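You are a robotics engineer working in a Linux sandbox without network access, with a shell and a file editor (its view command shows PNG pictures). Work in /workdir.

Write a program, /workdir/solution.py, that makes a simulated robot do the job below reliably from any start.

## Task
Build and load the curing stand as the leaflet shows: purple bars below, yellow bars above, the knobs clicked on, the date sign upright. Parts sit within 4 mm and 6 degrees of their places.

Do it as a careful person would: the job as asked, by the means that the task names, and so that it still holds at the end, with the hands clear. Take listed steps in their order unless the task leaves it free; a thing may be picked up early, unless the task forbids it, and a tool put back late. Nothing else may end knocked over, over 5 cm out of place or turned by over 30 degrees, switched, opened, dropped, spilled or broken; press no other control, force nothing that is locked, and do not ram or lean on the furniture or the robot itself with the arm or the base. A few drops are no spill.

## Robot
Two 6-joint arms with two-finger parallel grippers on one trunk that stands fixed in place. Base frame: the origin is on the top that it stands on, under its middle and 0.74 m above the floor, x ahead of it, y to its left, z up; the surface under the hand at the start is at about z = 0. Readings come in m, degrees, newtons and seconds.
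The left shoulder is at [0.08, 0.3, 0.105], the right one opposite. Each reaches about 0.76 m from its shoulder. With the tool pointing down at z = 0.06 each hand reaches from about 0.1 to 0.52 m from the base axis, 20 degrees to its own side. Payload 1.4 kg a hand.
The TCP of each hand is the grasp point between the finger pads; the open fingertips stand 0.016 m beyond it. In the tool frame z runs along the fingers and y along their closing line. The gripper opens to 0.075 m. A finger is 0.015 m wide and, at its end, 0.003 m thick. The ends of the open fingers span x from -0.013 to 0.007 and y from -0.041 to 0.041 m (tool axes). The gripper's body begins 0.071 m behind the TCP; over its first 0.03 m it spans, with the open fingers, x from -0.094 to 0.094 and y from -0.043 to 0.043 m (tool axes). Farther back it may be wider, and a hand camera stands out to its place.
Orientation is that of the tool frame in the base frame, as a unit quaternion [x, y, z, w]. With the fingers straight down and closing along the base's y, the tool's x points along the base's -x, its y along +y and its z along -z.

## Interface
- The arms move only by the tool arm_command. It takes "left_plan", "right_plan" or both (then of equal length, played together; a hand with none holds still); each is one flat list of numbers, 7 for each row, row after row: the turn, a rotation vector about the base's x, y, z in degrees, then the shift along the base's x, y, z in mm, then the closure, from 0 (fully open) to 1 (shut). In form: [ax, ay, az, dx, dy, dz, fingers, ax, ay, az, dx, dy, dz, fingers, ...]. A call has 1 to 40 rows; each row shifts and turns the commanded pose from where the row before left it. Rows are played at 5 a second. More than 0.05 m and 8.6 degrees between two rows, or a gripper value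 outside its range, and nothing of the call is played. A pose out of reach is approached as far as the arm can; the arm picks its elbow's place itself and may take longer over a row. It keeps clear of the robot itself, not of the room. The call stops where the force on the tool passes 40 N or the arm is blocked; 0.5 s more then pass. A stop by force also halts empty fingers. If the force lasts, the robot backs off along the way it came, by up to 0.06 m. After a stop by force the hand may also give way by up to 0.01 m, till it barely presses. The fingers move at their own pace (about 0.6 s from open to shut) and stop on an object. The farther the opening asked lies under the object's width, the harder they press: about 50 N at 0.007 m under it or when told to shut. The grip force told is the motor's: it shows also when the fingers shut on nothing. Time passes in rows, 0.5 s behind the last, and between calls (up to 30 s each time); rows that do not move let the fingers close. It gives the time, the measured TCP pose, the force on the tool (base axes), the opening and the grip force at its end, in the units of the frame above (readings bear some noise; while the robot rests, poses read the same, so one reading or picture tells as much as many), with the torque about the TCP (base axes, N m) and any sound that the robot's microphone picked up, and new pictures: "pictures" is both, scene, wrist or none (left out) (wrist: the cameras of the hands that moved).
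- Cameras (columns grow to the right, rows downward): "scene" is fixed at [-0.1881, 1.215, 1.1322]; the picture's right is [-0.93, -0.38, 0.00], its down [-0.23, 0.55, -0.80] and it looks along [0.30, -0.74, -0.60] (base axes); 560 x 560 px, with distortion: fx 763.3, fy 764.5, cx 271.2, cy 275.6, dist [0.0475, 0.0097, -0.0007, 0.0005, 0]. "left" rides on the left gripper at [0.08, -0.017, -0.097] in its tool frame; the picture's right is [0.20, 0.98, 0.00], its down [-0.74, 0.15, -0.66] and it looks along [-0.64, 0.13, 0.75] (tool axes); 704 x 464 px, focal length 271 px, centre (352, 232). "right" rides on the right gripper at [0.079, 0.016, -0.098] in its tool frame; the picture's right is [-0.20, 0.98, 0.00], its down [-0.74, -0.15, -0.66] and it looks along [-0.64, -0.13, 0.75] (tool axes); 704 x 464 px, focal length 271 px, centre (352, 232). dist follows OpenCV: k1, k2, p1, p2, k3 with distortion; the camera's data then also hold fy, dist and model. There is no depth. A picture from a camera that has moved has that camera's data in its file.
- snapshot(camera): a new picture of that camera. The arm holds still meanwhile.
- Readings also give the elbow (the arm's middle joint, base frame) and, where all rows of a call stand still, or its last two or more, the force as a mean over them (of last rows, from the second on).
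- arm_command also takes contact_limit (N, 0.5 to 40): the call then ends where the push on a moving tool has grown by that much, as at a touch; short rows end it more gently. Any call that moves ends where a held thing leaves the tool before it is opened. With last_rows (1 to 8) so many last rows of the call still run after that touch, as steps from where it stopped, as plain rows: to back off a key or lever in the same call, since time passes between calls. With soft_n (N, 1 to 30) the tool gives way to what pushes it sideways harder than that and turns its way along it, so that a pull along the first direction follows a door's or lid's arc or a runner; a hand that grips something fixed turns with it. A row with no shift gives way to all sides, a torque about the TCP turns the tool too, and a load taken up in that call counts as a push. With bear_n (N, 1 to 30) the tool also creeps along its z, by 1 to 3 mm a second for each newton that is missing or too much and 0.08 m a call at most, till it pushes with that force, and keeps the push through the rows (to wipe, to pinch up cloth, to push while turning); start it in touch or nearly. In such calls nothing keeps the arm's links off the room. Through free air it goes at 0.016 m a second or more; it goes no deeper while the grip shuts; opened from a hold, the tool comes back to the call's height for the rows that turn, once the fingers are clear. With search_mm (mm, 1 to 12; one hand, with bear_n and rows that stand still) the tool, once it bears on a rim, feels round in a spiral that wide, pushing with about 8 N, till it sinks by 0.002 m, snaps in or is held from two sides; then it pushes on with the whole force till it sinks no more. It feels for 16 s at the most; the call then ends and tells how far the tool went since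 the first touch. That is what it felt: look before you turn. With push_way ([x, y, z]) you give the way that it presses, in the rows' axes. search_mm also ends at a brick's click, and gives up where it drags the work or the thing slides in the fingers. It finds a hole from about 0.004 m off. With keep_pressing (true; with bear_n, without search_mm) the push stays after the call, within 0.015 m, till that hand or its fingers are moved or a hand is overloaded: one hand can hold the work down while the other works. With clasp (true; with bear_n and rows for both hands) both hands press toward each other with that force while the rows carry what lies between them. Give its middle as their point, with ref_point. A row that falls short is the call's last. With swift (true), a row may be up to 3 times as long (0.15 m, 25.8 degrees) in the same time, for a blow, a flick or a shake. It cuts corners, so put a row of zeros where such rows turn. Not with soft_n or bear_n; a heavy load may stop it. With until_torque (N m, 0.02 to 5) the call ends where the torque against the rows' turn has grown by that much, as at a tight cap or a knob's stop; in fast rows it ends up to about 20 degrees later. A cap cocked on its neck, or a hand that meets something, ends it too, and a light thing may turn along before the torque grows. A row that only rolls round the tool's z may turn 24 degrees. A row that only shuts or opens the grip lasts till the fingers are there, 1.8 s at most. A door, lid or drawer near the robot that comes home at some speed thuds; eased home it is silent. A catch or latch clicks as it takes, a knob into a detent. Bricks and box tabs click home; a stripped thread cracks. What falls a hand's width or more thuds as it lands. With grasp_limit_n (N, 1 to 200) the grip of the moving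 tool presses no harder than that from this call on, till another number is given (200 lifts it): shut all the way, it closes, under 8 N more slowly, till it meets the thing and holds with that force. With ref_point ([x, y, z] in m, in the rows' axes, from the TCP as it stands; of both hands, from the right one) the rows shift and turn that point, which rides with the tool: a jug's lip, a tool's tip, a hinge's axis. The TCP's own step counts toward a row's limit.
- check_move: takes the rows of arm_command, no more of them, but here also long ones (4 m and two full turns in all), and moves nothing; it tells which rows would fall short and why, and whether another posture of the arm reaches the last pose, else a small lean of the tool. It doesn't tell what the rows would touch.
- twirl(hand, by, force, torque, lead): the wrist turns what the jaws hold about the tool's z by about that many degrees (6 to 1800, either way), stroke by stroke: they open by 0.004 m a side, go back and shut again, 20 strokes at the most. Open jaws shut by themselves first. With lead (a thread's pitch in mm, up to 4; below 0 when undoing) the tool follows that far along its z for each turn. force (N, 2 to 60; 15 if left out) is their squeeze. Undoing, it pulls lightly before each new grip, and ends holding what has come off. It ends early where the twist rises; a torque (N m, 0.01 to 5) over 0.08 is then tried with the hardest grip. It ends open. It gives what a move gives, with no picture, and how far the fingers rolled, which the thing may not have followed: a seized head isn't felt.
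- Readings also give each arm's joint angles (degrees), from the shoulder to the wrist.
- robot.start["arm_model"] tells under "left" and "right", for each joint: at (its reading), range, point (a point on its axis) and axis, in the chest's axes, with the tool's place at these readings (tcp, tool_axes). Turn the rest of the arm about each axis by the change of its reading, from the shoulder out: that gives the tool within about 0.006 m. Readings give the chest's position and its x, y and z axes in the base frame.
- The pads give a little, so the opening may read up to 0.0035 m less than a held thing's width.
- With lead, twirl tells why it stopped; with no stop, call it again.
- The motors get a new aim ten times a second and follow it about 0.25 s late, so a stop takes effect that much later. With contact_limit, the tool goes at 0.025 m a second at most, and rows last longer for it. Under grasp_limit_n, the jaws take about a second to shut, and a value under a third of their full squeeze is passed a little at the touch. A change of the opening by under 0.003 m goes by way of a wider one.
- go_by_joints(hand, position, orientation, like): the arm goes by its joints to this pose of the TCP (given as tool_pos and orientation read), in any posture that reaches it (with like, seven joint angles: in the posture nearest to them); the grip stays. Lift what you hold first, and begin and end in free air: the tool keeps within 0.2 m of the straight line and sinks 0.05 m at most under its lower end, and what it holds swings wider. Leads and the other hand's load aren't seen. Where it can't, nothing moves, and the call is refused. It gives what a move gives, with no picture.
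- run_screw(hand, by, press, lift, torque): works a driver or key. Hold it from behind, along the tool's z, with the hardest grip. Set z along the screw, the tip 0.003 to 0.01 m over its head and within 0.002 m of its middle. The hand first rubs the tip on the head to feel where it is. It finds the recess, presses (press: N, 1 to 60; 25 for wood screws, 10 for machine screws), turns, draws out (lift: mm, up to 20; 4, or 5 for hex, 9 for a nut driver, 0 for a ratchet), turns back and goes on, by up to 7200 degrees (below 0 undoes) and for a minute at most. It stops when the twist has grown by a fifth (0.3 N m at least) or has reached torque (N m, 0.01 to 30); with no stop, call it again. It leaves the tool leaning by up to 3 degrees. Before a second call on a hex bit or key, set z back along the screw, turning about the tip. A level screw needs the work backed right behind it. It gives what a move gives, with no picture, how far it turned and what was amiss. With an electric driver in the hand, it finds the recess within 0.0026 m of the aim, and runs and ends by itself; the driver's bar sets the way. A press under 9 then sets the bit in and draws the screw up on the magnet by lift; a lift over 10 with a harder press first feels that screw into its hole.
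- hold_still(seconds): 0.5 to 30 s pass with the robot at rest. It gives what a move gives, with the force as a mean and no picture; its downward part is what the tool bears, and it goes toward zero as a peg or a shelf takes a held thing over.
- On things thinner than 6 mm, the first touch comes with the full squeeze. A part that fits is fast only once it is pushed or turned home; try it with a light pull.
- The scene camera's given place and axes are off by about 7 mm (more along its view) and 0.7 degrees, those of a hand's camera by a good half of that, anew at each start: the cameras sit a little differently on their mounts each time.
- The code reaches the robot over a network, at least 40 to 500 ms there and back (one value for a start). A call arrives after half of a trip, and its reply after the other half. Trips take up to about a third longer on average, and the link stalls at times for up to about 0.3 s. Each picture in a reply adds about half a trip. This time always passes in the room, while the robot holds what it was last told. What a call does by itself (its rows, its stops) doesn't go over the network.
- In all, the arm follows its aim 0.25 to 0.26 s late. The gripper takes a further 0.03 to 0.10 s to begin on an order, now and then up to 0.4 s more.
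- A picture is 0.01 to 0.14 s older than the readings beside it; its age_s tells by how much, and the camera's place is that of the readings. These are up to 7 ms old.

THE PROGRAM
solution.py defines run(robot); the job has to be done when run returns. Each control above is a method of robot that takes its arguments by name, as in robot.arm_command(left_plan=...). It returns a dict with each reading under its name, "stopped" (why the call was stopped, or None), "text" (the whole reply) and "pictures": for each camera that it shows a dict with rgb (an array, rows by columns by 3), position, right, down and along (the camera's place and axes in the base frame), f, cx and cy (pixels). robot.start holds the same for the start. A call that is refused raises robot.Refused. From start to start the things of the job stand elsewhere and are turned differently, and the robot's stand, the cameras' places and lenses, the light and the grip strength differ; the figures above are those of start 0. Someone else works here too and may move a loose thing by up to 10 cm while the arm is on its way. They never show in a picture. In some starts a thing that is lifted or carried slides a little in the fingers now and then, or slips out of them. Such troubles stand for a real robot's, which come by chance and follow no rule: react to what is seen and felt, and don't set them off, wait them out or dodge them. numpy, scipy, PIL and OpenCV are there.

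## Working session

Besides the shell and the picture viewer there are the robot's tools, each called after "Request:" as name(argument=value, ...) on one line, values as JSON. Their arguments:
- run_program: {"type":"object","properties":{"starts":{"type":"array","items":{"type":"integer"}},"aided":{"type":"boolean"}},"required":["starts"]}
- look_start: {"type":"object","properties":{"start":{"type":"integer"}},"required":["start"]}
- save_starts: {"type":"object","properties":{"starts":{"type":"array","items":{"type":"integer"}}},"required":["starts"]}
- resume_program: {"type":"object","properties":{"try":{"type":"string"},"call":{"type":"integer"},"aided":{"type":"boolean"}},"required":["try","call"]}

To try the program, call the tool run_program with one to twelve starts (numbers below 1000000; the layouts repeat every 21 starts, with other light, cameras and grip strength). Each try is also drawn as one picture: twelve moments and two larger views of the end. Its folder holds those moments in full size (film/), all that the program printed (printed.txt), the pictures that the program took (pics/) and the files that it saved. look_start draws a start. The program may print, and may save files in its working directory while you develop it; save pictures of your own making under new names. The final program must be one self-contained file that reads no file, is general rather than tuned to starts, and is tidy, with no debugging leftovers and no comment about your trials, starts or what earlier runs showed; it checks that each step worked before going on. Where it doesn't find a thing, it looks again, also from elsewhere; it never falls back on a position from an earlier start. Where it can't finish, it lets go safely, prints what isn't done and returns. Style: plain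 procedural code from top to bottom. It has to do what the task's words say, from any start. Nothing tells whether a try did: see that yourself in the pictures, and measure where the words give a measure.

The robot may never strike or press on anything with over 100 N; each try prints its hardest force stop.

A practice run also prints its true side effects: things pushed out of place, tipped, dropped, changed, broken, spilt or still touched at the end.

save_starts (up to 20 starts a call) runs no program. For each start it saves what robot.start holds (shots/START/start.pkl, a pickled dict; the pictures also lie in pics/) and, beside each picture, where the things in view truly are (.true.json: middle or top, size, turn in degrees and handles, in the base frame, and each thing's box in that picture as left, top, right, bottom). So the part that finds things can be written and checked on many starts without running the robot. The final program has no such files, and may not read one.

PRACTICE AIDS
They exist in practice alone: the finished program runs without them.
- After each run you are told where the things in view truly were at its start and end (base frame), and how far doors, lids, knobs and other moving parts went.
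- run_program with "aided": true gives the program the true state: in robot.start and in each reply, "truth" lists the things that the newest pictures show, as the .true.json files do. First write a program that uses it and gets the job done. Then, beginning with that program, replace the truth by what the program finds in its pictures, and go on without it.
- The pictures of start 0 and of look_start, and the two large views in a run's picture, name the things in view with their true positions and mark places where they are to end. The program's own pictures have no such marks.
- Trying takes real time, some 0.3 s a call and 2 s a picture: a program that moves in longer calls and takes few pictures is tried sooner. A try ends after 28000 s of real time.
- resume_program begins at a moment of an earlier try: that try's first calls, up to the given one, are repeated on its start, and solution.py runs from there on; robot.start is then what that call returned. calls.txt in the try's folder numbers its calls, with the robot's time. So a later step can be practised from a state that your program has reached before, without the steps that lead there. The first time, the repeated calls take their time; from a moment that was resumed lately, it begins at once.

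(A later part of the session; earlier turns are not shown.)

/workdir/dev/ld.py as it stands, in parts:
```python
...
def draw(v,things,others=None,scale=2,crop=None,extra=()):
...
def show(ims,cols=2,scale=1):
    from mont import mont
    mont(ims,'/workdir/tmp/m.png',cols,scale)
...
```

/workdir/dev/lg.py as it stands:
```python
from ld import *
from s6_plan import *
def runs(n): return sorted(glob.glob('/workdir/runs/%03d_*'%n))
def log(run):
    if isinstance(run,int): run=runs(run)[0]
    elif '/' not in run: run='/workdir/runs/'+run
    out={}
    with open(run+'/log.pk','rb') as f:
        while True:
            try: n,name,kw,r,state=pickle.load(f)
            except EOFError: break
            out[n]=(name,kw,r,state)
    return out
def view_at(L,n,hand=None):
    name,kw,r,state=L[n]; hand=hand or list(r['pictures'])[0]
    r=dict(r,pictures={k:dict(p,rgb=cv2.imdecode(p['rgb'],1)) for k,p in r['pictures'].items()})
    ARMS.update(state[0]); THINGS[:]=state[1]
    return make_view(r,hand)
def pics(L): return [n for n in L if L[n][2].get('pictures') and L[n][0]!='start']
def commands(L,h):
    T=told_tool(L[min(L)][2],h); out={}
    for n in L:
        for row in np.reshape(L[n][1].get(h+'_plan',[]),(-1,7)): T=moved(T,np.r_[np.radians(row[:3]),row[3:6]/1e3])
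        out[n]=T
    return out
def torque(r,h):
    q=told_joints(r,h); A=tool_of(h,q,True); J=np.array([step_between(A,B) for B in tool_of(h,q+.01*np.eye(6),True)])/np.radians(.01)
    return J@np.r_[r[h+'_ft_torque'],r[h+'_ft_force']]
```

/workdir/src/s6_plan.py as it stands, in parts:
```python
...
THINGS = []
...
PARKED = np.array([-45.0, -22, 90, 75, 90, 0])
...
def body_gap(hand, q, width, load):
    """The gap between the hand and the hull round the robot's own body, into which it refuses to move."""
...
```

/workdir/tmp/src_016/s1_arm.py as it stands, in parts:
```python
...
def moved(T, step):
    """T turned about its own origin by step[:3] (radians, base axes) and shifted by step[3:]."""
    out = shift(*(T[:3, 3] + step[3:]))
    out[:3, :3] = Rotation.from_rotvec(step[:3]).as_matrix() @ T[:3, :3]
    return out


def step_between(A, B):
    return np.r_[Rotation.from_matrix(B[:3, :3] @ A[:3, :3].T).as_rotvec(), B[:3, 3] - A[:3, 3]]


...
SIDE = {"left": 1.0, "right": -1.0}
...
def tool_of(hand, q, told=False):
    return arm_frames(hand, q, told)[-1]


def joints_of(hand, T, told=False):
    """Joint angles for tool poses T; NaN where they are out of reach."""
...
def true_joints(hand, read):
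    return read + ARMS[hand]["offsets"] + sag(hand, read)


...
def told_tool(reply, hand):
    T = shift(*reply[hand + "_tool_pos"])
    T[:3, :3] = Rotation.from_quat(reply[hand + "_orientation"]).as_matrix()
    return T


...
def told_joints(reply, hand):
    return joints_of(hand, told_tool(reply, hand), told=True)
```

```bash
cd /workdir/runs; sed -n '168,215p;330,345p' 016_start48/printed.txt | cut -c1-250; echo; sed -n '270,305p' 016_start50/printed.txt | cut -c1-250
```

```text
[366]   shut 0.0235 [0.39 0.07 0.4 ]
[367]   ease 0.0 0.0 [ 0.28 -3.02 -5.47] [-0.66  0.25 -0.17] F [ 4.2  1.5 -2. ] 
[370]   load 0.70 512 (0.70) [-0.63  0.17 -0.02] [0.55 0.18 0.54] doubt [0.2  0.05 0.13] TRUE deck [317. -99. 153.] yaw -96.0 tilt 1
[370]   stand base 0.80 115 [-0.06  0.49 -0.09] [-0.01 -0.01  0.13] doubt [0.15 0.32 0.31]
[370]   miss [ -0.32   2.91 -36.81] [0.71 0.62 1.65]
[375]   settle 3 [0.58 0.22 1.34] [ 0.11  0.06 -0.02] droop [-0.01 -0.14 -0.64  0.45 -0.47  0.01] q [ 27.  10.  86.  73.  72. -54.]
[376]   load 0.70 512 (0.70) [ 0.18  0.07 -0.12] [0.33 0.   0.47] doubt [0.19 0.05 0.14] TRUE deck [315. -97. 144.] yaw -94.0 tilt 0
[376]   stand base 0.77 97 [ 0.12 -0.    0.26] [-0.    0.03 -0.21] doubt [0.15 0.37 0.3 ]
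[376]   miss [  0.62   0.99 -27.33] [-0.18 -0.17 -0.31]
[379]   settle 2 [-0.68 -0.34 -0.1 ] [ 0.08 -0.01  0.05] droop [ 0.16 -0.05 -0.66  0.3  -0.29  0.21] q [ 27.  10.  85.  74.  72. -53.]
[380]   ease 0.0 2.0 [1.42 4.82 4.76] [ 1.46 -0.37  0.03] F [1.6 0.5 1.7] 
[381]   load 0.71 512 (0.71) [0.09 0.05 0.04] [ 0.36 -0.09  0.36] doubt [0.16 0.05 0.12] TRUE deck [317. -89. 139.] yaw -94.0 tilt 2
[384]   load 0.70 513 (0.70) [-0.07  0.05  0.09] [ 0.38 -0.08  0.29] doubt [0.17 0.05 0.13] TRUE deck [316. -90. 155.] yaw -94.0 tilt 2
[384]   stand base 0.92 103 [ 0.41 -0.66  0.07] [-0.    0.    0.14] doubt [0.16 0.26 0.26]
[384]   miss [  0.15  -6.99 -37.14] [-1.76  0.66 -0.34]
[386]   settle 0 [ 0.04 -0.5  -0.01] [ 0.09  0.07 -0.21] droop [ 0.16 -0.05 -0.66  0.3  -0.29  0.21] q [ 27.  10.  85.  74.  72. -53.]
[387]   load 0.70 511 (0.70) [0.24 0.01 0.03] [ 0.31 -0.13  0.33] doubt [0.22 0.05 0.15] TRUE deck [316. -96. 146.] yaw -95.0 tilt 0
[387]   stand base 0.79 99 [-0.21  0.24 -0.19] [-0.01  0.01 -0.01] doubt [0.15 0.34 0.3 ]
[387]   miss [ -0.27   0.35 -29.09] [ 0.02  0.   -0.21]
[389]   ease 0.0 3.0 [-2.16  4.48  4.34] [ 1.35 -0.33 -0.02] F [-1.9 -1.5 -2. ] 
[390]   ease 3 1.0 [-0.36  5.62  1.97] [2.22 0.07 0.2 ] F [1.2 1.  1.9] 
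[394]   stand deck 0.38 543 [-0.11  0.14  0.18] [ 0.   -0.02 -0.13] doubt [0.06 0.24 0.2 ]
Trouble: the stand is not where it was
[439]   follow base 0.55 0.55 [ 0.39 -0.5   0.  ]
[439]   doubt purple 3 [ 306.43 -202.21   50.14] 0.37 269 [ 0.9  -0.25 -0.8 ]
[439]   seek purple 0.47 s0.18 n235 [332. -90.  44.] z-0.00 | T0.36 s0.60 n272 [ 307. -203.   50.] z1.00 | 0.43 s0.20 n217 [325. -66.  44.] z0.00 | 0.36 s0.24 n323 [ 310. -181.   44.] z-0.00
[439]   doubt deck 0 [ 313.1  -130.56  108.58] 0.40 4390 [-1.31  0.22  0.05]
[439]   seek deck T0.88 s0.47 n4355 [316. -91. 113.] z0.97 | T0.77 s0.43 n2994 [316. -94. 125.] z-0.97 | T0.75 s0.48 n2982 [316. -95. 128.] z-0.98 | T0.74 s0.48 n2984 [316. -95. 129.] z-0.98
[439]   found deck [316.2  -90.98 112.51] [-0.02 -0.25  0.97] TRUE deck [316. -89. 121.] yaw -94.0 tilt 14
[439]   follow rack 0.81 0.81 [-3.45 -0.06 -0.  ]
[439]   follow holder 0.79 0.79 [0.14 0.5  0.  ]
[439] deck right grip 5 place 0 16.3 [ 0.32 -0.09  0.11]
[444]   stand base 0.93 25 [-0.9  -0.08  0.01] [ 0.   -0.02  0.08] doubt [0.63 1.07 0.49]
[446]   target open 75 0.93 521 [0.44 0.25 0.31] [ 0.17 -0.04 -0.26] doubt [0.04 0.15 0.09] TRUE deck [316. -89. 121.] yaw -94.0 tilt 14
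[449]   settle 1 [-0.46  0.4   0.95] [-0.37 -0.16  0.19] droop [ 0.1  -0.16  0.08 -0.15 -0.12  0.1 ] q [ 26.   6.  99.  55.  60. -50.]
[450]   shut 0.0235 [-0.12 -0.09 -1.16]
[451]   ease 0.0 0.0 [-1.18 -1.62 -2.77] [-0.38  0.41 -0.02] F [-1.7  0.1 -1.2] 
[454]   load 0.92 511 (0.92) [ 0.02 -0.13  0.94] [ 0.22  0.24 -0.34] doubt [0.07 0.04 0.08] TRUE deck [ 314. -129.  152.] yaw -94.0 tilt 1
[454]   stand base 0.94 106 [0.86 0.05 0.07] [-0.01  0.01 -0.2 ] doubt [0.12 0.32 0.29]
[454]   miss [ -0.23   1.65 -34.27] [ 0.57  0.65 -0.38]
[459]   settle 3 [ 1.18 -0.04  1.57] [ 0.12 -0.09 -0.18] droop [ 0.03 -0.33 -0.18 -0.07 -0.12  0.31] q [ 27.   9.  87.  73.  72. -53.]
[460]   load 0.92 511 (0.92) [ 0.01 -0.12  0.97] [ 0.28  0.23 -0.32] doubt [0.07 0.04 0.08] TRUE deck [ 313. -128.  145.] yaw -95.0 tilt 0
[460]   stand base 0.94 97 [-0.29  0.57  0.14] [0.   0.01 0.1 ] doubt [0.12 0.37 0.28]
[460]   miss [  0.85   0.61 -27.31] [ 0.1  -0.04  0.04]
[462]   settle 1 [ 0.25 -0.    0.21] [-0.06 -0.02  0.04] droop [ 0.06 -0.38 -0.17  0.09 -0.22  0.19] q [ 27.  10.  86.  73.  72. -53.]
[463]   ease 0.0 2.0 [0.21 0.98 0.35] [ 0.14 -0.05 -0.14] F [-1.1 -1.1 -0.9] 
[464]   ease 3 1.0 [-0.52 -0.75 -0.95] [-0.15  0.47 -0.13] F [-1.  -0.1 -0.7] 
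[468]   stand deck 0.94 563 [-0.52 -1.28 -0.96] [ 0.03 -0.   -0.2 ] doubt [0.04 0.13 0.1 ]
[647]   stand deck 0.95 386 [-0.17  0.73  0.11] [ 0.01 -0.01  0.04] doubt [0.06 0.06 0.09]
[647]   miss [ -0.39   0.13 -11.58] [-0.16  0.01  0.14]
[648]   ease 0.0 2.0 [-0.15 -1.07  2.25] [-0.17 -0.32  0.29] F [ 1.  -0.6  0.4] 
[649]   ease 3 1.0 [-1.26 -0.96  0.95] [-0.22 -0.21 -0.07] F [0.  0.2 1.4] 
[653]   stand deck 0.90 346 [-0.5   0.39 -0.34] [-0.03 -0.02  0.14] doubt [0.06 0.06 0.09]
[653]   check 0.95 132 [1.92 0.35 0.97] [ 0.12  0.22 -0.08] doubt [0.1  0.05 0.19] TRUE bar [ 313. -151.  150.] yaw 176.0 tilt 0
[653] yellow right grip 5 place 0 13.4 [ 0.54 -0.25  0.03]
[657]   target open 75 0.91 121 [-0.2  -1.19 -0.03] [ 0.11  0.23 -0.05] doubt [0.08 0.21 0.18] TRUE bar [ 546. -244.   30.] yaw 84.0 tilt 0
[662]   settle 3 [-5.51  0.93 -5.91] [0.14 1.44 0.01] droop [-0.11 -2.16  3.   -1.02  0.98 -0.23] q [  0.  49.  52.  73.  60. -78.]
Trouble: the hand does not get round the yellow part
Trouble: the right arm was stopped: a pose is out of reach
[708]   follow base 0.83 0.83 [-0.63  0.63  0.01]
[708]   follow rack 0.77 0.77 [-0.11  0.1  -0.  ]
[708]   follow holder 0.79 0.79 [ 0.41 -0.86  0.  ]
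[708] yellow right grip 6 place 0 14.0 [ 0.55 -0.25  0.03]
[713]   target open 75 0.97 122 [-1.45 -0.66  0.69] [ 0.43  0.6  -1.12] doubt [0.08 0.23 0.11] TRUE bar [ 546. -244.   30.] yaw 84.0 tilt 0

[478] yellow left grip 24 place 1 12.6 [0.61 0.06 0.03]
[485]   target open 75 0.95 109 [-0.05  0.46 -0.46] [-0.04 -0.04  0.82] doubt [0.3  0.19 0.08] TRUE bar [621.  60.  30.] yaw 29.0 tilt 0
[490]   settle 3 [ 2.15 -0.47  4.21] [-0.17 -0.35 -0.05] droop [-0.33  1.19 -2.69  1.45 -0.28 -0.24] q [ 37.  52.  59.  32. 142.  52.]
[491]   shut 0.0245 [-0.74 -0.96 -1.41]
[492]   ease 0.0 0.0 [ -4.59   1.31 -12.15] [ 0.63  1.99 -0.39] F [ 0.5  0.8 -1.8] 
[495]   load 0.93 54 (0.93) [-0.36 -0.08  0.04] [-0.05 -0.31  0.08] doubt [0.54 0.25 0.46] TRUE bar [314. 207. 189.] yaw -1.0 tilt 1
[495]   stand deck 0.84 174 [0.72 2.55 1.43] [-0.05  0.   -0.01] doubt [0.15 0.06 0.09]
[495]   miss [  8.68   0.34 -39.21] [-0.92 -0.68  0.45]
[500]   settle 3 [-0.03 -0.02  0.37] [-0.07  0.05  0.23] droop [-1.3   0.89 -0.91 -2.23 -0.75 -0.91] q [ 41. -46. 135.  35. 124.  27.]
[501]   load 0.95 54 (0.95) [-0.67  0.06  1.17] [-0.04  0.92  0.06] doubt [0.57 0.25 0.44] TRUE bar [322. 208. 160.] yaw -1.0 tilt 0
[501]   stand deck 0.91 234 [-0.29 -0.64  0.3 ] [-0.02 -0.02 -0.15] doubt [0.13 0.05 0.06]
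[501]   miss [ -1.41  -0.78 -10.06] [-0.06 -1.2   0.07]
[502]   settle 0 [-0.2  -0.15  0.61] [-0.14 -0.06  0.08] droop [-1.3   0.89 -0.91 -2.23 -0.75 -0.91] q [ 43. -46. 136.  35. 126.  27.]
[503]   ease 0.0 2.0 [ 0.26 -0.42  1.51] [-0.21  0.06 -0.15] F [ 0.1  0.  -0.3] 
[504]   ease 3 1.0 [-0.65  0.1  -0.09] [-0.05  0.22 -0.45] F [-1.2 -0.3  2.7] 
[508]   stand deck 0.83 123 [-0.68  0.26 -0.41] [-0.08 -0.06  0.01] doubt [0.16 0.06 0.09]
[508]   check 0.85 100 [-3.17 -1.3  -4.18] [-0.33  6.35 -1.31] doubt [0.4  0.17 0.06] TRUE bar [319. 207. 150.] yaw -1.0 tilt 0
Trouble: the yellow part is not in its place
[549]   follow base 0.87 0.87 [-0.35 -1.02 -0.01]
[549]   follow rack 0.89 0.89 [-4.02 -2.43 -0.  ]
[549]   follow holder 0.76 0.76 [-0.65 -1.04 -0.  ]
[549] yellow left grip 5 place 1 14.9 [0.31 0.21 0.15]
[553]   target open 44 0.96 115 [ 0.42 -0.07  0.15] [ 0.06 -1.97  0.19] doubt [0.18 0.07 0.15] TRUE bar [319. 207. 150.] yaw -1.0 tilt 0
[555]   settle 0 [-0.12 -0.65 -0.59] [ 0.12 -0.26 -0.09] droop [0. 0. 0. 0. 0. 0.] q [ 24. -17. 111.  57. 101.  23.]
[556]   shut 0.0245 [0.32 0.55 0.59]
[557]   ease 0.0 0.0 [-2.56  2.17 -3.62] [ 0.15  0.98 -0.19] F [ 0.6 -0.4 -1.8] 
[560]   load 0.76 92 (0.76) [-0.58 -0.   -0.11] [-0.1  -1.22  0.06] doubt [0.06 0.1  0.15] TRUE bar [319. 209. 192.] yaw -1.0 tilt 0
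[560]   stand deck 0.93 143 [ 0.19  0.45 -0.21] [ 0.01 -0.06  0.  ] doubt [0.1  0.05 0.12]
[560]   miss [  2.24  -1.19 -42.94] [-0.51 -0.19  0.14]
[565]   settle 3 [-0.37 -0.08 -0.02] [-0.04 -0.1   0.13] droop [ 0.22 -0.29 -0.21 -0.64  0.3   0.23] q [ 24. -16. 108.  59. 101.  23.]
[566]   load 0.78 92 (0.78) [-0.58  0.02  0.  ] [-0.11 -1.08  0.02] doubt [0.06 0.11 0.16] TRUE bar [321. 207. 160.] yaw -1.0 tilt 0
[566]   stand deck 0.93 183 [ 0.74  0.57 -0.13] [-0.04 -0.05  0.12] doubt [0.09 0.05 0.1 ]
[566]   miss [  0.25   0.5  -11.06] [-0.06 -0.29  0.22]
[567]   ease 0.0 2.0 [ 0.1  -0.15  2.3 ] [-0.11 -0.44  0.09] F [-0.4  0.1 -1.8] 
[568]   ease 3 1.0 [-0.82 -0.17  0.71] [-0.17  0.18 -0.27] F [-1.3  0.3  0. ] 
[572]   stand deck 0.82 111 [-0.54  0.43 -0.1 ] [ 0.01 -0.01  0.01] doubt [0.1  0.06 0.13]
```

```bash
cd /workdir/runs; sed -n '158,169p' 016_start48/printed.txt | cut -c1-250; sed -n '45,62p' 016_start48/printed.txt | cut -c1-250; echo; for r in 015_* 016_*; do echo $r $(grep -A3 "\] deck " $r/printed.txt | grep target | awk '{print $5}' | tr '\n' ' ') / $(grep "load.*TRUE deck" $r/printed.txt | awk '{print $3}' | tr '\n' ' '); done
```

```text
[351]   stand base 0.91 558 [ 1.19 -1.1   0.18] [-0.02 -0.03 -0.31] doubt [0.08 0.08 0.1 ]
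[351]   miss [  0.65  -0.31 -18.93] [ 0.14 -0.16 -0.26]
[352]   ease 0.0 2.0 [-0.52  0.11 -1.08] [0.22 0.28 0.17] F [0.7 0.1 0.3] 
[353]   ease 3 1.0 [-1.41 -0.3   0.43] [-0.09  0.16 -0.31] F [0.1 0.5 2.7] 
[357]   stand base 0.92 841 [-0.96  0.66  0.56] [ 0.12 -0.15  0.17] doubt [0.06 0.05 0.07]
[357]   check 0.91 122 [-1.26  0.07  1.13] [ 0.02 -0.01  0.06] doubt [0.28 0.12 0.48] TRUE post [ 262. -246.   69.] yaw -73.0 tilt 0
[357] deck right grip 5 place 0 15.5 [ 0.45 -0.12 -0.  ]
[361]   stand base 0.87 293 [-1.11  0.73 -0.09] [-0.08  0.1  -0.09] doubt [0.05 0.17 0.13]
[363]   target open 75 0.91 535 [ 0.38 -0.73  0.42] [ 0.01  0.1  -0.26] doubt [0.04 0.12 0.11] TRUE deck [ 455. -120.    9.] yaw -90.0 tilt 0
[365]   settle 0 [ 0.41  0.41 -0.3 ] [-0.23  0.08 -0.09] droop [0. 0. 0. 0. 0. 0.] q [ 20.  43.  68.  61.  70. -65.]
[366]   shut 0.0235 [0.39 0.07 0.4 ]
[367]   ease 0.0 0.0 [ 0.28 -3.02 -5.47] [-0.66  0.25 -0.17] F [ 4.2  1.5 -2. ] 
[138]   ease 3 1.0 [-0.51  1.09  0.01] [ 0.15 -0.19  0.24] F [ 0.9 -1.1  1.7] 
[142]   stand base 0.89 451 [ 0.13  0.91 -0.49] [0.01 0.04 0.13] doubt [0.09 0.05 0.12]
[142]   check 0.91 110 [-0.52  0.73  0.31] [-0.72 -0.12  0.26] doubt [0.22 0.04 0.24] TRUE bar [319. -54.  50.] yaw 176.0 tilt 0
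[142] purple left grip 5 place 1 14.8 [0.28 0.32 0.03]
[146]   target open 75 0.53 134 [-1.3   0.62 -0.25] [ 0.08 -0.08 -0.31] doubt [0.25 0.09 0.2 ] TRUE bar [271. 321.  30.] yaw -23.0 tilt 0
Trouble: the purple part is not where it was
[190]   follow base 0.89 0.89 [-1.61 -0.42  0.01]
[190]   seek purple T0.90 s0.64 n626 [275. 317.  30.] z1.00 | T0.90 s0.64 n627 [275. 317.  30.] z1.00 | T0.90 s0.64 n627 [275. 317.  30.] z1.00 | T0.90 s0.64 n626 [275. 317.  30.] z1.00
[190]   found purple [274.7  317.42  30.49] [ 0.   -0.02  1.  ] TRUE bar [271. 321.  30.] yaw -23.0 tilt 0
[190]   follow rack 0.87 0.87 [-0.25  0.61  0.  ]
[190]   follow holder 0.83 0.83 [-0.13  0.23 -0.  ]
[190] purple left grip 5 place 1 14.5 [0.27 0.32 0.03]
[194]   target open 75 0.62 134 [ 0.37 -0.65 -1.16] [-1.31 -0.71 -0.44] doubt [0.16 0.05 0.22] TRUE bar [271. 321.  30.] yaw -23.0 tilt 0
[197]   settle 1 [ 0.28  0.53 -0.18] [ 0.12 -0.04  0.07] droop [ 0.07  0.16 -0.28  0.16  0.07  0.08] q [-12. -26. 145.  38.  74. -31.]
[198]   shut 0.0245 [-0.18 -0.13  0.18]
[199]   ease 0.0 0.0 [-2.42 -0.32 -2.93] [0.01 1.24 0.26] F [ 0.5  0.1 -1.4] 
[202]   load 0.75 97 (0.75) [-0.11 -0.02 -1.55] [-0.04  0.21  0.43] doubt [0.08 0.06 0.14] TRUE bar [ 310. -101.   95.] yaw -5.0 tilt 1
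[202]   stand base 0.93 310 [ 0.75 -0.37  0.18] [-0.04 -0.02 -0.02] doubt [0.09 0.05 0.09]

015_start43 0.92 / 0.92 0.92
015_start44 0.96 / 0.92 0.90
015_start45 0.92 / 0.89 0.91
015_start51 0.91 / 0.87 0.83
015_start53 /
015_start55 0.93 / 0.92 0.94
015_start60 0.86 / 0.86 0.87
016_start43 0.93 / 0.92 0.92
016_start47 0.97 / 0.93 0.94
016_start48 0.91 0.93 / 0.70 0.70 0.71 0.70 0.70 0.92 0.92
016_start49 0.90 / 0.90 0.91
016_start50 0.95 / 0.90 0.90
016_start51 0.89 / 0.87 0.84
016_start53 0.36 0.95 / 0.92 0.91
016_start54 0.97 / 0.89 0.90
016_start55 0.92 / 0.92 0.91
```

```bash
cd /workdir/dev; export OMP_NUM_THREADS=1 OPENBLAS_NUM_THREADS=1; cat > tmp_a.py <<'E'
from lg import *
L=log('016_start48')
C=commands(L,'right')
for n in range(654,668):
    name,kw,r,st=L[n]
    if 'right_tool_pos' not in r: print(n,name,r['text'][:200]); continue
    print(n,name,len(kw.get('right_plan',[]))//7,np.array(r['right_tool_pos'])*1e3,'cmd',C[n][:3,3]*1e3,'F',r['right_ft_force'],r['right_gripper_width'],told_joints(r,'right').round(1),joints_of('right',C[n],True).round(1),r['stopped'])
    if 'reach' in r['text']: print(r['text'][:600])
v=view_at(L,657); show([draw(v,THINGS,scale=1),draw(view_at(L,713),THINGS,scale=1)],2)
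E
python tmp_a.py
```

```text
654 check_move every row is in reach
655 check_move every row is in reach
656 arm_command 36 [ 553.8 -245.8   95.6] cmd [ 1837.3   1790.43 -2899.84] F [-1.8, 0.1, -0.8] 0.0745 [  0.9  55.3  30.1  88.   59.9 -77.3] [ 51.1   nan   nan   nan 120.4 156.6] None
657 arm_command 1 [ 553.8 -245.9   95.6] cmd [ 1837.3   1790.43 -2899.84] F [-2.5, -0.8, -0.1] 0.0745 [  0.9  55.3  30.1  88.   59.9 -77.3] [ 51.1   nan   nan   nan 120.4 156.6] None
658 arm_command 8 [ 551.3 -245.8   45.1] cmd [ 1836.22  1789.08 -2940.3 ] F [3.4, -0.7, 0.7] 0.0745 [  0.8  52.4  47.3  75.3  59.7 -77.4] [ 51.1   nan   nan   nan 120.4 156.7] None
659 arm_command 17 [ 553.7 -246.6   47. ] cmd [ 1836.17  1789.07 -2944.29] F [2.6, -0.2, 1.1] 0.0745 [  0.6  51.7  48.2  74.2  59.2 -77.8] [ 51.1   nan   nan   nan 120.4 156.7] None
660 arm_command 17 [ 554.3 -248.7   50.2] cmd [ 1836.91  1786.59 -2941.17] F [-1.2, 0.7, -1.5] 0.0745 [  0.5  50.7  49.3  73.3  59.7 -77.9] [ 51.1   nan   nan   nan 121.2 157.6] None
661 arm_command 17 [ 551.  -249.3   52.4] cmd [ 1835.    1785.46 -2937.97] F [-2.6, 0.4, -0.4] 0.0745 [  0.5  49.6  50.8  73.   59.9 -78. ] [ 51.1   nan   nan   nan 121.5 157.9] None
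662 arm_command 17 [ 549.  -251.4   51.6] cmd [ 1831.51  1784.68 -2940.43] F [-0.1, -0.8, 0.5] 0.0745 [  0.4  49.   51.8  72.7  60.3 -78.1] [ 51.1   nan   nan   nan 121.2 157.7] None
663 arm_command 8 [ 559.6 -249.3   95.7] cmd [ 1841.94  1788.4  -2899.82] F [-4.3, 1.1, -0.3] 0.0745 [  0.4  55.   30.8  86.3  59.7 -78.1] [ 51.    nan   nan   nan 121.1 157.4] None
664 arm_command 40 [ 565.5 -248.5   95.1] cmd [ 1518.53  1573.19 -2711.14] F [2.0, 0.2, 0.4] 0.0745 [  0.4  57.6  26.   87.9  59.4 -77.7] [ 50.2   nan   nan   nan  48.  -93.2] None
t: 2252.2
left_tool_pos: [0.2275, 0.4668, 0.283]
left_orientation: [-0.362, 0.876, 0.124, 0.294]
left_ft_force: [0.5, -0.1, -0.4]
left_ft_torque: [0.0, -0.01, 0.01]
left_gripper_width: 0.008
left_grip_force: 0.1
left_joint angles: [-44.6, -21.4, 0.0, 88.7, 75.6, 90.4, 0.2]
left_elbow: [0.0061, 0.2459, 0.351]
right_tool_pos: [0.5655, -0.2485, 0.0951]
right_orientation: [-0.622, 0.735, 0.161, 0.22]
right_ft_force: [2.0, 0.2, 0.4]
right_ft_torque: [-0.02, -0.03, 0.01]
right_gripper_width: 0.0745
right_grip_force: 0.0
right_joint angles: [0.5, 57.5, 0.0, 26.3, 87.7, 59.5, -77.7]
right_elbow: [0.30
665 arm_command 40 [ 224.9 -463.6  275.9] cmd [ 1179.86  1355.29 -2527.37] F [0.6, -0.6, 1.5] 0.0745 [-45.9 -22.7  91.   74.9  88.2  -0.8] [ 57.4   nan   nan   nan 115.1  31. ] None
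666 arm_command 1 [ 224.2 -464.7  275.8] cmd [ 1179.38  1355.35 -2527.4 ] F [0.1, -0.3, 0.5] 0.0745 [-46.2 -22.7  91.1  74.8  88.2  -0.8] [ 57.4   nan   nan   nan 115.3  31.1] None
667 go_by_joints 0 [ 224.9 -465.   276.6] cmd [ 1179.38  1355.35 -2527.4 ] F [-1.7, 0.5, -0.7] 0.0745 [-45.2 -22.4  90.7  75.   89.7  -0.2] [ 57.4   nan   nan   nan 115.3  31.1] None
```

View /workdir/tmp/m.png

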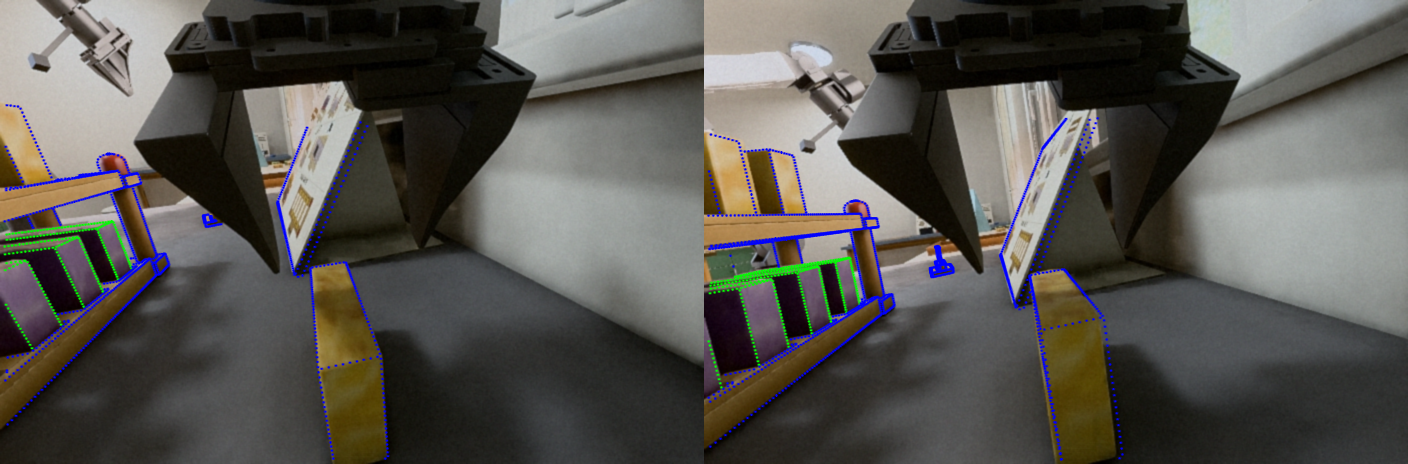

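```bash
cd /workdir/dev; export OMP_NUM_THREADS=1 OPENBLAS_NUM_THREADS=1; cat > tmp_a.py <<'E'
from lg import *
L=log('016_start48')
import re
for n in (656,663,664):
    print(n,[l for l in L[n][2]['text'].split('\n') if not re.match(r'(left_|right_|chest|t:)',l)])
# command from last go_by_joints
h='right'
last=max(n for n in L if n<656 and L[n][0]=='go_by_joints' and L[n][1]['hand']==h)
T=tool_of(h,PARKED,True)
for n in range(last+1,665):
    name,kw,r,st=L[n]
    if name!='arm_command' or h+'_plan' not in kw: continue
    Q=[]
    for row in np.reshape(kw[h+'_plan'],(-1,7)): T=moved(T,np.r_[np.radians(row[:3]),row[3:6]/1e3]); Q.append(joints_of(h,T,True))
    if n>645: print(n,np.array(r['right_tool_pos'])*1e3,T[:3,3]*1e3,told_joints(r,h).round(1),Q[-1].round(1),np.nanmin(np.array(Q)[:,2]).round(1))
E
python tmp_a.py
```

```text
656 ["right joints allow a turn about the tool's z of: [0.0, -40.0]"]
663 ["right joints allow a turn about the tool's z of: [0.0, -40.0]"]
664 ['right hand out of reach, approached as far as the arm can: row 3 (row 3: joint 4 at its end (1 is at the shoulder); short by 0.006 m and 0.0 degrees)', "right joints allow a turn about the tool's z of: [0.0, -40.0]"]
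646 [ 312.3 -149.3  179.9] [ 304.02 -154.42  180.72] [30.2  0.7 90.5 74.9 98.2 38. ] [29.5 -1.4 92.5 75.  97.  37.5] 91.6
647 [ 312.2 -149.2  179.9] [ 304.02 -154.42  180.72] [30.2  0.7 90.5 74.9 98.2 38.1] [29.5 -1.4 92.5 75.  97.  37.5] 92.5
648 [ 311.6 -150.   169.6] [ 303.53 -153.85  168.38] [30.4 -0.1 93.7 72.3 98.5 37.7] [29.8 -1.9 95.9 72.2 97.2 37.6] 91.9
649 [ 310.5 -149.9  169.3] [ 300.96 -155.19  163.91] [30.5 -0.1 93.8 72.5 98.6 38.2] [29.8 -1.3 96.2 72.8 97.1 37.6] 94.9
650 [ 313.6 -147.1  169.4] [ 310.52 -149.89  169.32] [31.   1.6 91.9 73.6 99.2 38.3] [30.5 -0.1 93.8 72.5 98.6 38.2] 93.8
651 [ 316.  -145.8  169.6] [ 310.52 -149.89  169.32] [31.   1.6 92.  72.9 99.2 38.3] [30.5 -0.1 93.8 72.5 98.6 38.2] 93.8
652 [ 323.8 -141.4  215.3] [ 316.27 -145.67  213.17] [ 31.4   5.8  76.8  83.2 100.1  38.4] [31.   4.4 78.8 83.4 99.2 38.3] 78.8
653 [ 323.8 -141.5  215.3] [ 316.27 -145.67  213.17] [ 31.4   5.7  76.9  83.1 100.   38.3] [31.   4.4 78.8 83.4 99.2 38.3] 78.8
656 [ 553.8 -245.8   95.6] [ 545.6  -249.15   90.15] [  0.9  55.3  30.1  88.   59.9 -77.3] [  0.7  53.3  35.   86.7  60.3 -77.9] 35.0
657 [ 553.8 -245.9   95.6] [ 545.6  -249.15   90.15] [  0.9  55.3  30.1  88.   59.9 -77.3] [  0.7  53.3  35.   86.7  60.3 -77.9] 35.0
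658 [ 551.3 -245.8   45.1] [ 544.52 -250.51   49.7 ] [  0.8  52.4  47.3  75.3  59.7 -77.4] [  0.5  49.8  50.9  74.4  60.2 -78. ] 31.9
659 [ 553.7 -246.6   47. ] [ 544.47 -250.51   45.7 ] [  0.6  51.7  48.2  74.2  59.2 -77.8] [  0.5  49.7  52.   73.4  60.2 -78. ] 51.0
660 [ 554.3 -248.7   50.2] [ 545.21 -252.99   48.82] [  0.5  50.7  49.3  73.3  59.7 -77.9] [  0.4  48.6  53.   72.5  60.8 -78.2] 52.1
661 [ 551.  -249.3   52.4] [ 543.3  -254.13   52.02] [  0.5  49.6  50.8  73.   59.9 -78. ] [  0.4  47.6  54.1  72.2  61.1 -78.3] 53.1
662 [ 549.  -251.4   51.6] [ 539.81 -254.9    49.56] [  0.4  49.   51.8  72.7  60.3 -78.1] [  0.3  47.3  55.2  72.1  61.2 -78.3] 54.2
663 [ 559.6 -249.3   95.7] [ 550.24 -251.19   90.17] [  0.4  55.   30.8  86.3  59.7 -78.1] [  0.4  53.   35.7  85.3  60.3 -78.1] 35.7
664 [ 565.5 -248.5   95.1] [ 226.83 -466.39  278.85] [  0.4  57.6  26.   87.9  59.4 -77.7] [-44.9 -21.9  89.9  75.   90.   -0.1] 21.1
```

```bash
cd /workdir/dev; export OMP_NUM_THREADS=1 OPENBLAS_NUM_THREADS=1; cat > tmp_a.py <<'E'
from lg import *
import re
def track(run):
  L=log(run); out={}
  for h in SIDE:
    T=told_tool(L[0][2],h); rows=[]
    for n in L:
        name,kw,r,st=L[n]
        if name=='go_by_joints' and kw['hand']==h: T=tool_of(h,PARKED,True); rows.append((n,'GO')); continue
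        if name!='arm_command' or h+'_plan' not in kw: continue
        P=np.reshape(kw[h+'_plan'],(-1,7))
        for row in P: T=moved(T,np.r_[np.radians(row[:3]),row[3:6]/1e3])
        if r['stopped'] or 'out of reach' in r['text']: T=told_tool(r,h); rows.append((n,'STOP')); continue
        if len(P)==17: rows.append((n,step_between(T,told_tool(r,h))[3:]*1e3))
    out[h]=rows
  return out
if __name__=='__main__':
  o=track(sys.argv[1])
  for h in o:
    print(h); last=-9
    for n,d in o[h]:
        if isinstance(d,str): print('  ',n,d)
        elif n-last>4: print('  ',n,d.round(1)); last=n
E
python tmp_a.py 016_start48
```

```text
left
   2 [1.1 0.1 0.3]
   13 [-2.9  0.8  1.6]
   120 [-1.   0.6 -1.5]
   128 [-1.1  2.3 -5.1]
   133 [-1.1  2.5 -4.9]
   148 GO
   196 [-0.9 -0.  -1.2]
   204 [-2.1  1.  -4.5]
   209 [-1.4  0.4 -5.3]
   219 [-2.2  1.  -5.4]
   224 [-1.8  0.6 -3.4]
   406 [-0.9  1.5  2.7]
   418 [ 0.4 -0.9 -2.6]
   476 [ 2.  -0.2  2.3]
   484 [ 1.2 -0.2  1.4]
   498 [1.6 0.2 2. ]
   506 [0.8 1.4 0.6]
   511 [0.3 0.9 1.8]
   742 [ 1.1 -0.5  2.5]
   752 [ 0.4 -0.8  3.8]
   757 [ 0.4 -1.   2. ]
   770 GO
right
   4 [ 1.7 -0.1  0.1]
   34 [-2.9 -1.7  1.4]
   70 [-0.4  0.5  2.3]
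   94 [ 1.   1.3 -2.3]
   103 [-0.9  1.  -2. ]
   190 [ 1.9  0.9 -2. ]
   239 [0.  2.  0.4]
   244 [-0.4 -2.5 -5.4]
   249 [ 0.4  1.  -2.1]
   254 [-0.8  1.  -2.6]
   266 [ 0.7  2.1 -0.9]
   276 [ 1.3  2.  -1.1]
   292 [ 1.   0.8 -1.8]
   301 [ 1.   1.  -1.3]
   317 [ 0.6  1.4 -0.6]
   326 [-0.3  1.2 -1. ]
   340 [0.7 0.9 0.8]
   349 [-0.   1.4  0.4]
   365 [-0.6 -0.5  0.3]
   372 [-0.5 -1.5 -2.4]
   377 [ 0.7 -2.  -2.8]
   386 [ 0.  -1.6 -3.4]
   397 GO
   448 [ 0.6 -1.4 -1.2]
   456 [-0.1 -0.3 -2.6]
   461 [ 1.2 -0.9 -3. ]
   531 [-0.  -1.1 -1. ]
   541 [ 0.6 -2.  -1.7]
   556 [ 0.2 -0.1 -0.3]
   563 [ 0.3 -2.  -1.2]
   568 [ 1.1 -0.5 -1. ]
   580 [ 0.5 -0.  -1.1]
   587 [-1.1 -0.6 -4.8]
   592 [-1.1 -0.6 -5.8]
   606 [ 1.1 -0.4 -0.7]
   615 [-1.  -1.3 -4.3]
   632 [ 3.4  0.5 -0.7]
   643 [ 7.5  5.  -1.5]
   659 [9.2 3.9 1.3]
   664 STOP
   667 GO
   697 [-1.7 -1.4  1.3]
   715 [-0.9 -0.8 -2.5]
   724 [-2.4 -0.8 -4.7]
   729 [-2.9 -0.8 -5.8]
```

```bash
cd /workdir/dev; export OMP_NUM_THREADS=1 OPENBLAS_NUM_THREADS=1; cat > tmp_b.py <<'E'
from lg import *
import re
L=log('016_start48')
h='right'
last=397
T=tool_of(h,PARKED,True)
for n in range(last+1,665):
    name,kw,r,st=L[n]
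    if name!='arm_command' or h+'_plan' not in kw: continue
    Q=[]
    for row in np.reshape(kw[h+'_plan'],(-1,7)): T=moved(T,np.r_[np.radians(row[:3]),row[3:6]/1e3]); Q.append(joints_of(h,T,True))
    if 620<n<646: print(n,len(Q),step_between(T,told_tool(r,h))[3:]*1e3,told_joints(r,h).round(1),Q[-1].round(1),np.nanmin(np.array(Q),0).round(1),np.nanmax(np.array(Q),0).round(1),[l[:150] for l in L[n][2]['text'].split('\n') if not re.match(r'(left_|right_|chest|t:|right joints allow)',l)])
E
python tmp_b.py; sed -n '318,330p' ../runs/016_start48/printed.txt | cut -c1-200
```

```text
621 11 [4.7  0.59 4.86] [ 43.5  -3.2  99.5  61.  111.7  48. ] [ 43.8  -2.6  99.6  62.  111.2  47.9] [ 43.   -4.2  98.6  59.8 110.6  47.2] [ 44.4  -2.  100.2  62.6 112.6  48.5] []
622 2 [ 0.89 -0.61  0.59] [ 43.3  -3.1  99.3  61.  111.6  47.8] [ 43.5  -3.2  99.5  61.  111.7  48. ] [ 43.5  -3.2  99.5  61.  111.4  48. ] [ 43.6  -2.9  99.5  61.5 111.7  48. ] []
623 3 [ 0.59 -0.31  0.59] [ 43.4  -3.1  99.3  61.1 111.6  47.9] [ 43.5  -3.2  99.5  61.  111.7  48. ] [ 43.5  -3.2  99.5  61.  111.7  48. ] [ 43.5  -3.2  99.5  61.  111.7  48. ] []
624 8 [ 0.47  0.01 -0.94] [ 43.1  -1.4  87.7  70.5 111.6  47.7] [ 43.2  -1.   87.   71.2 111.6  47.7] [ 43.2  -3.1  87.   61.4 111.6  47.7] [ 43.5  -1.   99.   71.2 111.6  48. ] []
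625 1 [ 0.47  0.01 -0.84] [ 43.1  -1.4  87.7  70.5 111.6  47.7] [ 43.2  -1.   87.   71.2 111.6  47.7] [ 43.2  -1.   87.   71.2 111.6  47.7] [ 43.2  -1.   87.   71.2 111.6  47.7] []
628 40 [ 2.04 -0.87 -1.16] [ 41.4 -31.4  91.1  68.7  81.5 -60.2] [ 42.  -31.6  90.9  68.8  81.7 -60.2] [ 38.5 -31.6  87.1  66.1  81.7 -60.2] [ 43.2  -1.1  91.4  71.2 111.5  55.1] []
629 24 [ 3.49 -0.73  1.13] [ 41.4 -33.3 133.7  73.8  75.  -65.8] [ 42.2 -33.4 134.   73.8  74.7 -64.8] [ 42.1 -33.4  90.9  68.9  74.7 -70.2] [ 42.3 -32.3 134.   73.8  80.7 -64.4] []
630 1 [ 3.59 -0.83  1.13] [ 41.4 -33.3 133.7  73.8  75.  -65.9] [ 42.2 -33.4 134.   73.8  74.7 -64.8] [ 42.2 -33.4 134.   73.8  74.7 -64.8] [ 42.2 -33.4 134.   73.8  74.7 -64.8] []
631 7 [ 2.96 -0.94  1.33] [ 41.9 -33.3 142.8  64.8  74.8 -65.3] [ 42.8 -33.3 143.1  64.6  74.7 -64.2] [ 41.6 -33.5 134.5  64.6  74.7 -65.5] [ 42.8 -33.3 143.1  73.4  74.9 -64.2] []
632 17 [ 3.44  0.53 -0.67] [ 41.6 -32.2 143.8  63.1  74.3 -65.1] [ 42.8 -33.2 144.   63.6  74.7 -64.2] [ 41.9 -34.1 143.1  62.7  73.8 -65.1] [ 43.7 -32.3 144.9  64.5  75.6 -63.3] []
633 17 [4.95 2.33 0.93] [ 42.3 -32.6 143.5  63.5  74.4 -65.1] [ 43.6 -33.8 144.2  63.8  75.  -63.5] [ 42.7 -34.7 143.3  62.9  74.1 -64.4] [ 44.5 -32.9 145.1  64.7  75.9 -62.6] []
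634 17 [6.98 3.71 1.22] [ 42.2 -32.6 143.6  63.1  74.4 -64.5] [ 43.9 -34.2 144.5  63.9  75.2 -62.9] [ 43.  -35.1 143.6  63.   74.3 -63.8] [ 44.8 -33.3 145.4  64.8  76.1 -62. ] []
635 17 [8.57 5.79 1.82] [ 42.4 -33.  143.8  63.   74.4 -64.4] [ 44.2 -34.5 144.8  64.2  75.4 -62.7] [ 43.3 -35.4 143.9  63.3  74.5 -63.6] [ 45.1 -33.6 145.7  65.1  76.3 -61.8] []
636 3 [8.47 4.79 1.72] [ 42.2 -33.  143.8  63.2  74.4 -64.7] [ 44.2 -34.5 144.8  64.2  75.4 -62.7] [ 44.2 -34.5 144.8  64.2  75.4 -62.7] [ 44.2 -34.5 144.8  64.2  75.4 -62.7] []
637 16 [7.58 5.1  1.34] [ 42.8 -33.3 140.9  66.9  74.8 -64. ] [ 44.3 -35.  141.9  68.   75.6 -62.6] [ 43.3 -35.6 141.3  64.   74.7 -63.6] [ 44.9 -34.  144.7  68.6  76.2 -62. ] []
638 6 [ 6.84  3.74 -1.23] [ 42.1 -33.3 134.4  73.9  74.6 -64.4] [ 44.1 -34.9 134.8  75.1  75.6 -62.9] [ 44.1 -35.  134.8  68.5  75.6 -62.9] [ 44.4 -34.9 141.4  75.1  75.7 -62.5] []
639 40 [ 6.47  5.36 -4.36] [ 35.5 -21.3  83.2  78.4  93.6  32.7] [ 34.2 -22.9  83.2  79.1  92.1  32.6] [ 34.2 -34.8  83.2  74.3  75.6 -75.4] [ 45.  -22.9 134.8  79.1  92.1  32.6] []
640 21 [6.87 5.12 0.62] [30.5  5.4 77.4 84.  98.7 38.1] [29.8  3.7 79.5 83.8 97.6 37.5] [ 29.8 -22.8  77.3  79.3  92.4  36.3] [33.9  3.7 81.6 83.8 97.6 46.3] []
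641 1 [6.87 5.12 0.72] [30.5  5.4 77.4 84.  98.7 38.1] [29.8  3.7 79.5 83.8 97.6 37.5] [29.8  3.7 79.5 83.8 97.6 37.5] [29.8  3.7 79.5 83.8 97.6 37.5] []
642 6 [ 7.94  5.22 -2.27] [30.9  3.5 87.6 75.9 99.4 38.2] [30.1  0.9 89.9 75.6 98.1 37.9] [29.9  0.9 79.6 75.6 97.8 37.7] [30.5  4.4 89.9 83.4 98.6 38.1] []
643 17 [ 7.46  4.99 -1.48] [30.8  3.  88.6 75.1 99.3 38.4] [30.1  0.7 90.7 74.9 98.1 37.9] [29.2 -0.2 89.8 74.  97.2 37. ] [31.   1.6 91.6 75.8 99.  38.8] []
644 17 [ 9.69  5.17 -1.31] [30.2  2.2 89.5 74.6 98.5 37.8] [29.7 -0.2 91.7 74.7 97.3 37.5] [28.8 -1.1 90.8 73.8 96.4 36.6] [30.6  0.7 92.6 75.6 98.2 38.4] []
645 17 [ 8.43  4.78 -2.21] [30.2  1.1 90.7 74.7 98.2 37.9] [29.6 -1.2 92.5 74.9 97.1 37.6] [28.7 -2.1 91.6 74.  96.2 36.7] [30.5 -0.3 93.4 75.8 98.  38.5] []
[625]   stand deck 0.95 425 [ 0.5  -0.83 -0.35] [ 0.01 -0.01 -0.17] doubt [0.09 0.06 0.09]
[625]   check 0.75 123 [-0.13 -0.25  1.58] [-0.14  0.33 -0.21] doubt [0.27 0.06 0.19] TRUE bar [ 316. -104.  150.] yaw -5.0 tilt 0
[625] yellow right grip 4 place 2 14.3 [ 0.15 -0.21  0.03]
[630]   target open 54 0.93 134 [-0.97  0.19  0.79] [-0.01  0.11 -0.03] doubt [0.07 0.22 0.25] TRUE bar [ 156. -206.   30.] yaw -69.0 tilt 0
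[635]   settle 3 [-2.68 -2.67 -0.81] [-0.71  0.3   0.09] droop [ 1.67 -1.5   0.95  1.05  0.86  1.62] q [ 42. -33. 144.  63.  74. -64.]
[636]   shut 0.0245 [2.56 1.69 0.72]
[637]   ease 0.0 0.0 [-0.05  0.09 -0.2 ] [-0.17  0.05 -0.1 ] F [ 0.2 -0.4 -2. ] 
[641]   load 0.80 90 (0.80) [ 0.02  0.12 -0.09] [-0.02  0.82 -0.1 ] doubt [0.08 0.05 0.15] TRUE bar [ 319. -146.  195.] yaw 176.0 tilt 1
[641]   stand deck 0.92 387 [-0.01  0.12 -0.16] [ 0.03 -0.01  0.01] doubt [0.06 0.06 0.1 ]
[641]   miss [ -7.15  -4.87 -46.14] [ 0.74 -0.14 -0.06]
[646]   settle 3 [-0.14 -0.58 -0.83] [-0.06  0.15  0.07] droop [-0.64 -2.14  1.9   0.08 -1.13 -0.43] q [30.  1. 91. 75. 98. 38.]
[647]   load 0.77 90 (0.77) [-0.08  0.03  0.09] [-0.11  0.96 -0.05] doubt [0.07 0.05 0.14] TRUE bar [ 312. -151.  161.] yaw 175.0 tilt 1
[647]   stand deck 0.95 386 [-0.17  0.73  0.11] [ 0.01 -0.01  0.04] doubt [0.06 0.06 0.09]
```

```bash
cd /workdir/dev; export OMP_NUM_THREADS=1 OPENBLAS_NUM_THREADS=1; cat > tmp_b.py <<'E'
from tmp_a import *
for run in runs(15)+runs(16):
    o=track(run)
    print(run[-11:],end=' ')
    for h in o:
        big=[(n,d.round().astype(int).tolist()) for n,d in o[h] if not isinstance(d,str) and np.hypot(d[0],d[1])>4.5]
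        print(h,[b for i,b in enumerate(big) if i==0 or b[0]-big[i-1][0]>3][:8],end=' ')
    print()
L=log('016_start48'); view_at(L,630)
for w in (.075,.054,.04,.0245): print(w,body_gap('right',true_joints('right',np.array([42.8,-33.2,144,63.6,74.7,-64.2])),w,None))
E
python tmp_b.py
```

```text
015_start43 left [(86, [-8, 0, -7]), (120, [-3, 3, -10]), (145, [-4, 4, -5]), (775, [-133, -660, -179]), (816, [-132, -660, -178]), (883, [-130, -660, -183]), (961, [-129, -666, -163]), (970, [-128, -681, -181])] right [(239, [-5, -1, -2]), (268, [4, 5, 18]), (281, [10, 15, 28]), (314, [160, 67, -149]), (344, [157, 66, -148]), (362, [159, 68, -150]), (370, [160, 69, -150]), (384, [161, 70, -150])] 
015_start44 left [(363, [2, -4, 0]), (371, [2, -5, 0]), (388, [2, -5, 0]), (412, [2, -6, 3]), (437, [1, -5, 2]), (447, [-1, -5, 0]), (467, [1, -5, 0]), (476, [-3, -3, -4])] right [] 
015_start45 left [(496, [18, -707, -197]), (505, [16, -706, -201]), (521, [17, -707, -198]), (531, [16, -706, -200]), (548, [18, -708, -196]), (574, [17, -708, -198]), (583, [17, -707, -202]), (599, [17, -709, -198])] right [] 
015_start51 left [] right [(99, [-2, -5, -11]), (533, [-4, -3, -10]), (561, [122, 146, 23]), (603, [119, 148, 21]), (612, [118, 148, 19]), (629, [120, 146, 25]), (640, [117, 146, 15]), (657, [119, 145, 22])] 
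015_start53 left [(109, [41, 99, -111]), (117, [41, 99, -112]), (135, [41, 99, -110]), (142, [41, 99, -111]), (157, [41, 99, -108]), (165, [38, 99, -111]), (234, [5, -72, -131]), (314, [4, -72, -133])] right [] 
015_start55 left [(119, [210, -314, -41]), (162, [208, -313, -43]), (170, [205, -312, -48]), (187, [209, -313, -42]), (195, [207, -312, -46]), (212, [209, -313, -44]), (220, [207, -311, -47]), (404, [211, -313, -44])] right [(488, [-120, 628, -163]), (507, [-119, 630, -165]), (515, [-119, 630, -164]), (529, [-118, 630, -163]), (537, [-117, 630, -164]), (552, [-118, 630, -163]), (559, [-121, 629, -168]), (574, [-118, 630, -164])] 
015_start60 left [] right [] 
016_start43 left [] right [(34, [-4, -2, 3]), (386, [-4, 1, 3]), (410, [-7, -1, -1]), (427, [-8, 2, 0]), (437, [-7, -1, -2]), (471, [-6, -1, 1])] 
016_start47 left [(129, [-4, 2, -7]), (157, [-6, -1, -8])] right [] 
016_start48 left [] right [(633, [5, 2, 1]), (643, [7, 5, -1]), (659, [9, 4, 1])] 
016_start49 left [(120, [-5, 2, -3]), (747, [5, -1, 6]), (805, [-1, 5, 16]), (859, [-5, 0, 14])] right [(289, [-5, -2, 2]), (303, [-4, -2, 3]), (312, [-4, -4, 0]), (434, [-4, -3, 2]), (636, [3, 4, 9])] 
016_start50 left [(76, [-4, -2, -5]), (291, [-5, -2, -2]), (344, [-4, -1, -1]), (353, [-5, 0, -3]), (374, [-6, 0, -1]), (384, [-5, 1, -1]), (401, [-5, 0, 1]), (411, [-7, 1, -4])] right [(458, [-2, -5, -5])] 
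016_start51 left [] right [(62, [-5, 0, -3]), (679, [-1, 5, -6])] 
016_start53 left [] right [] 
016_start54 left [] right [(104, [-2, -5, -4]), (110, [-6, -2, -4]), (138, [-5, -1, -4]), (409, [-5, 1, -5]), (488, [-6, 2, -9]), (494, [-4, -3, -7])] 
016_start55 left [(54, [-5, 0, -5]), (103, [-3, 3, -7]), (116, [-3, 4, -5]), (139, [-3, 4, -8]), (524, [3, -3, 7]), (845, [4, -5, 16]), (942, [3, -3, 5])] right [(462, [-3, -4, -11])] 
0.075 -0.006194245074351125
0.054 0.0024380717047000674
0.04 0.008458256155247304
0.0245 0.015305568737942579
```

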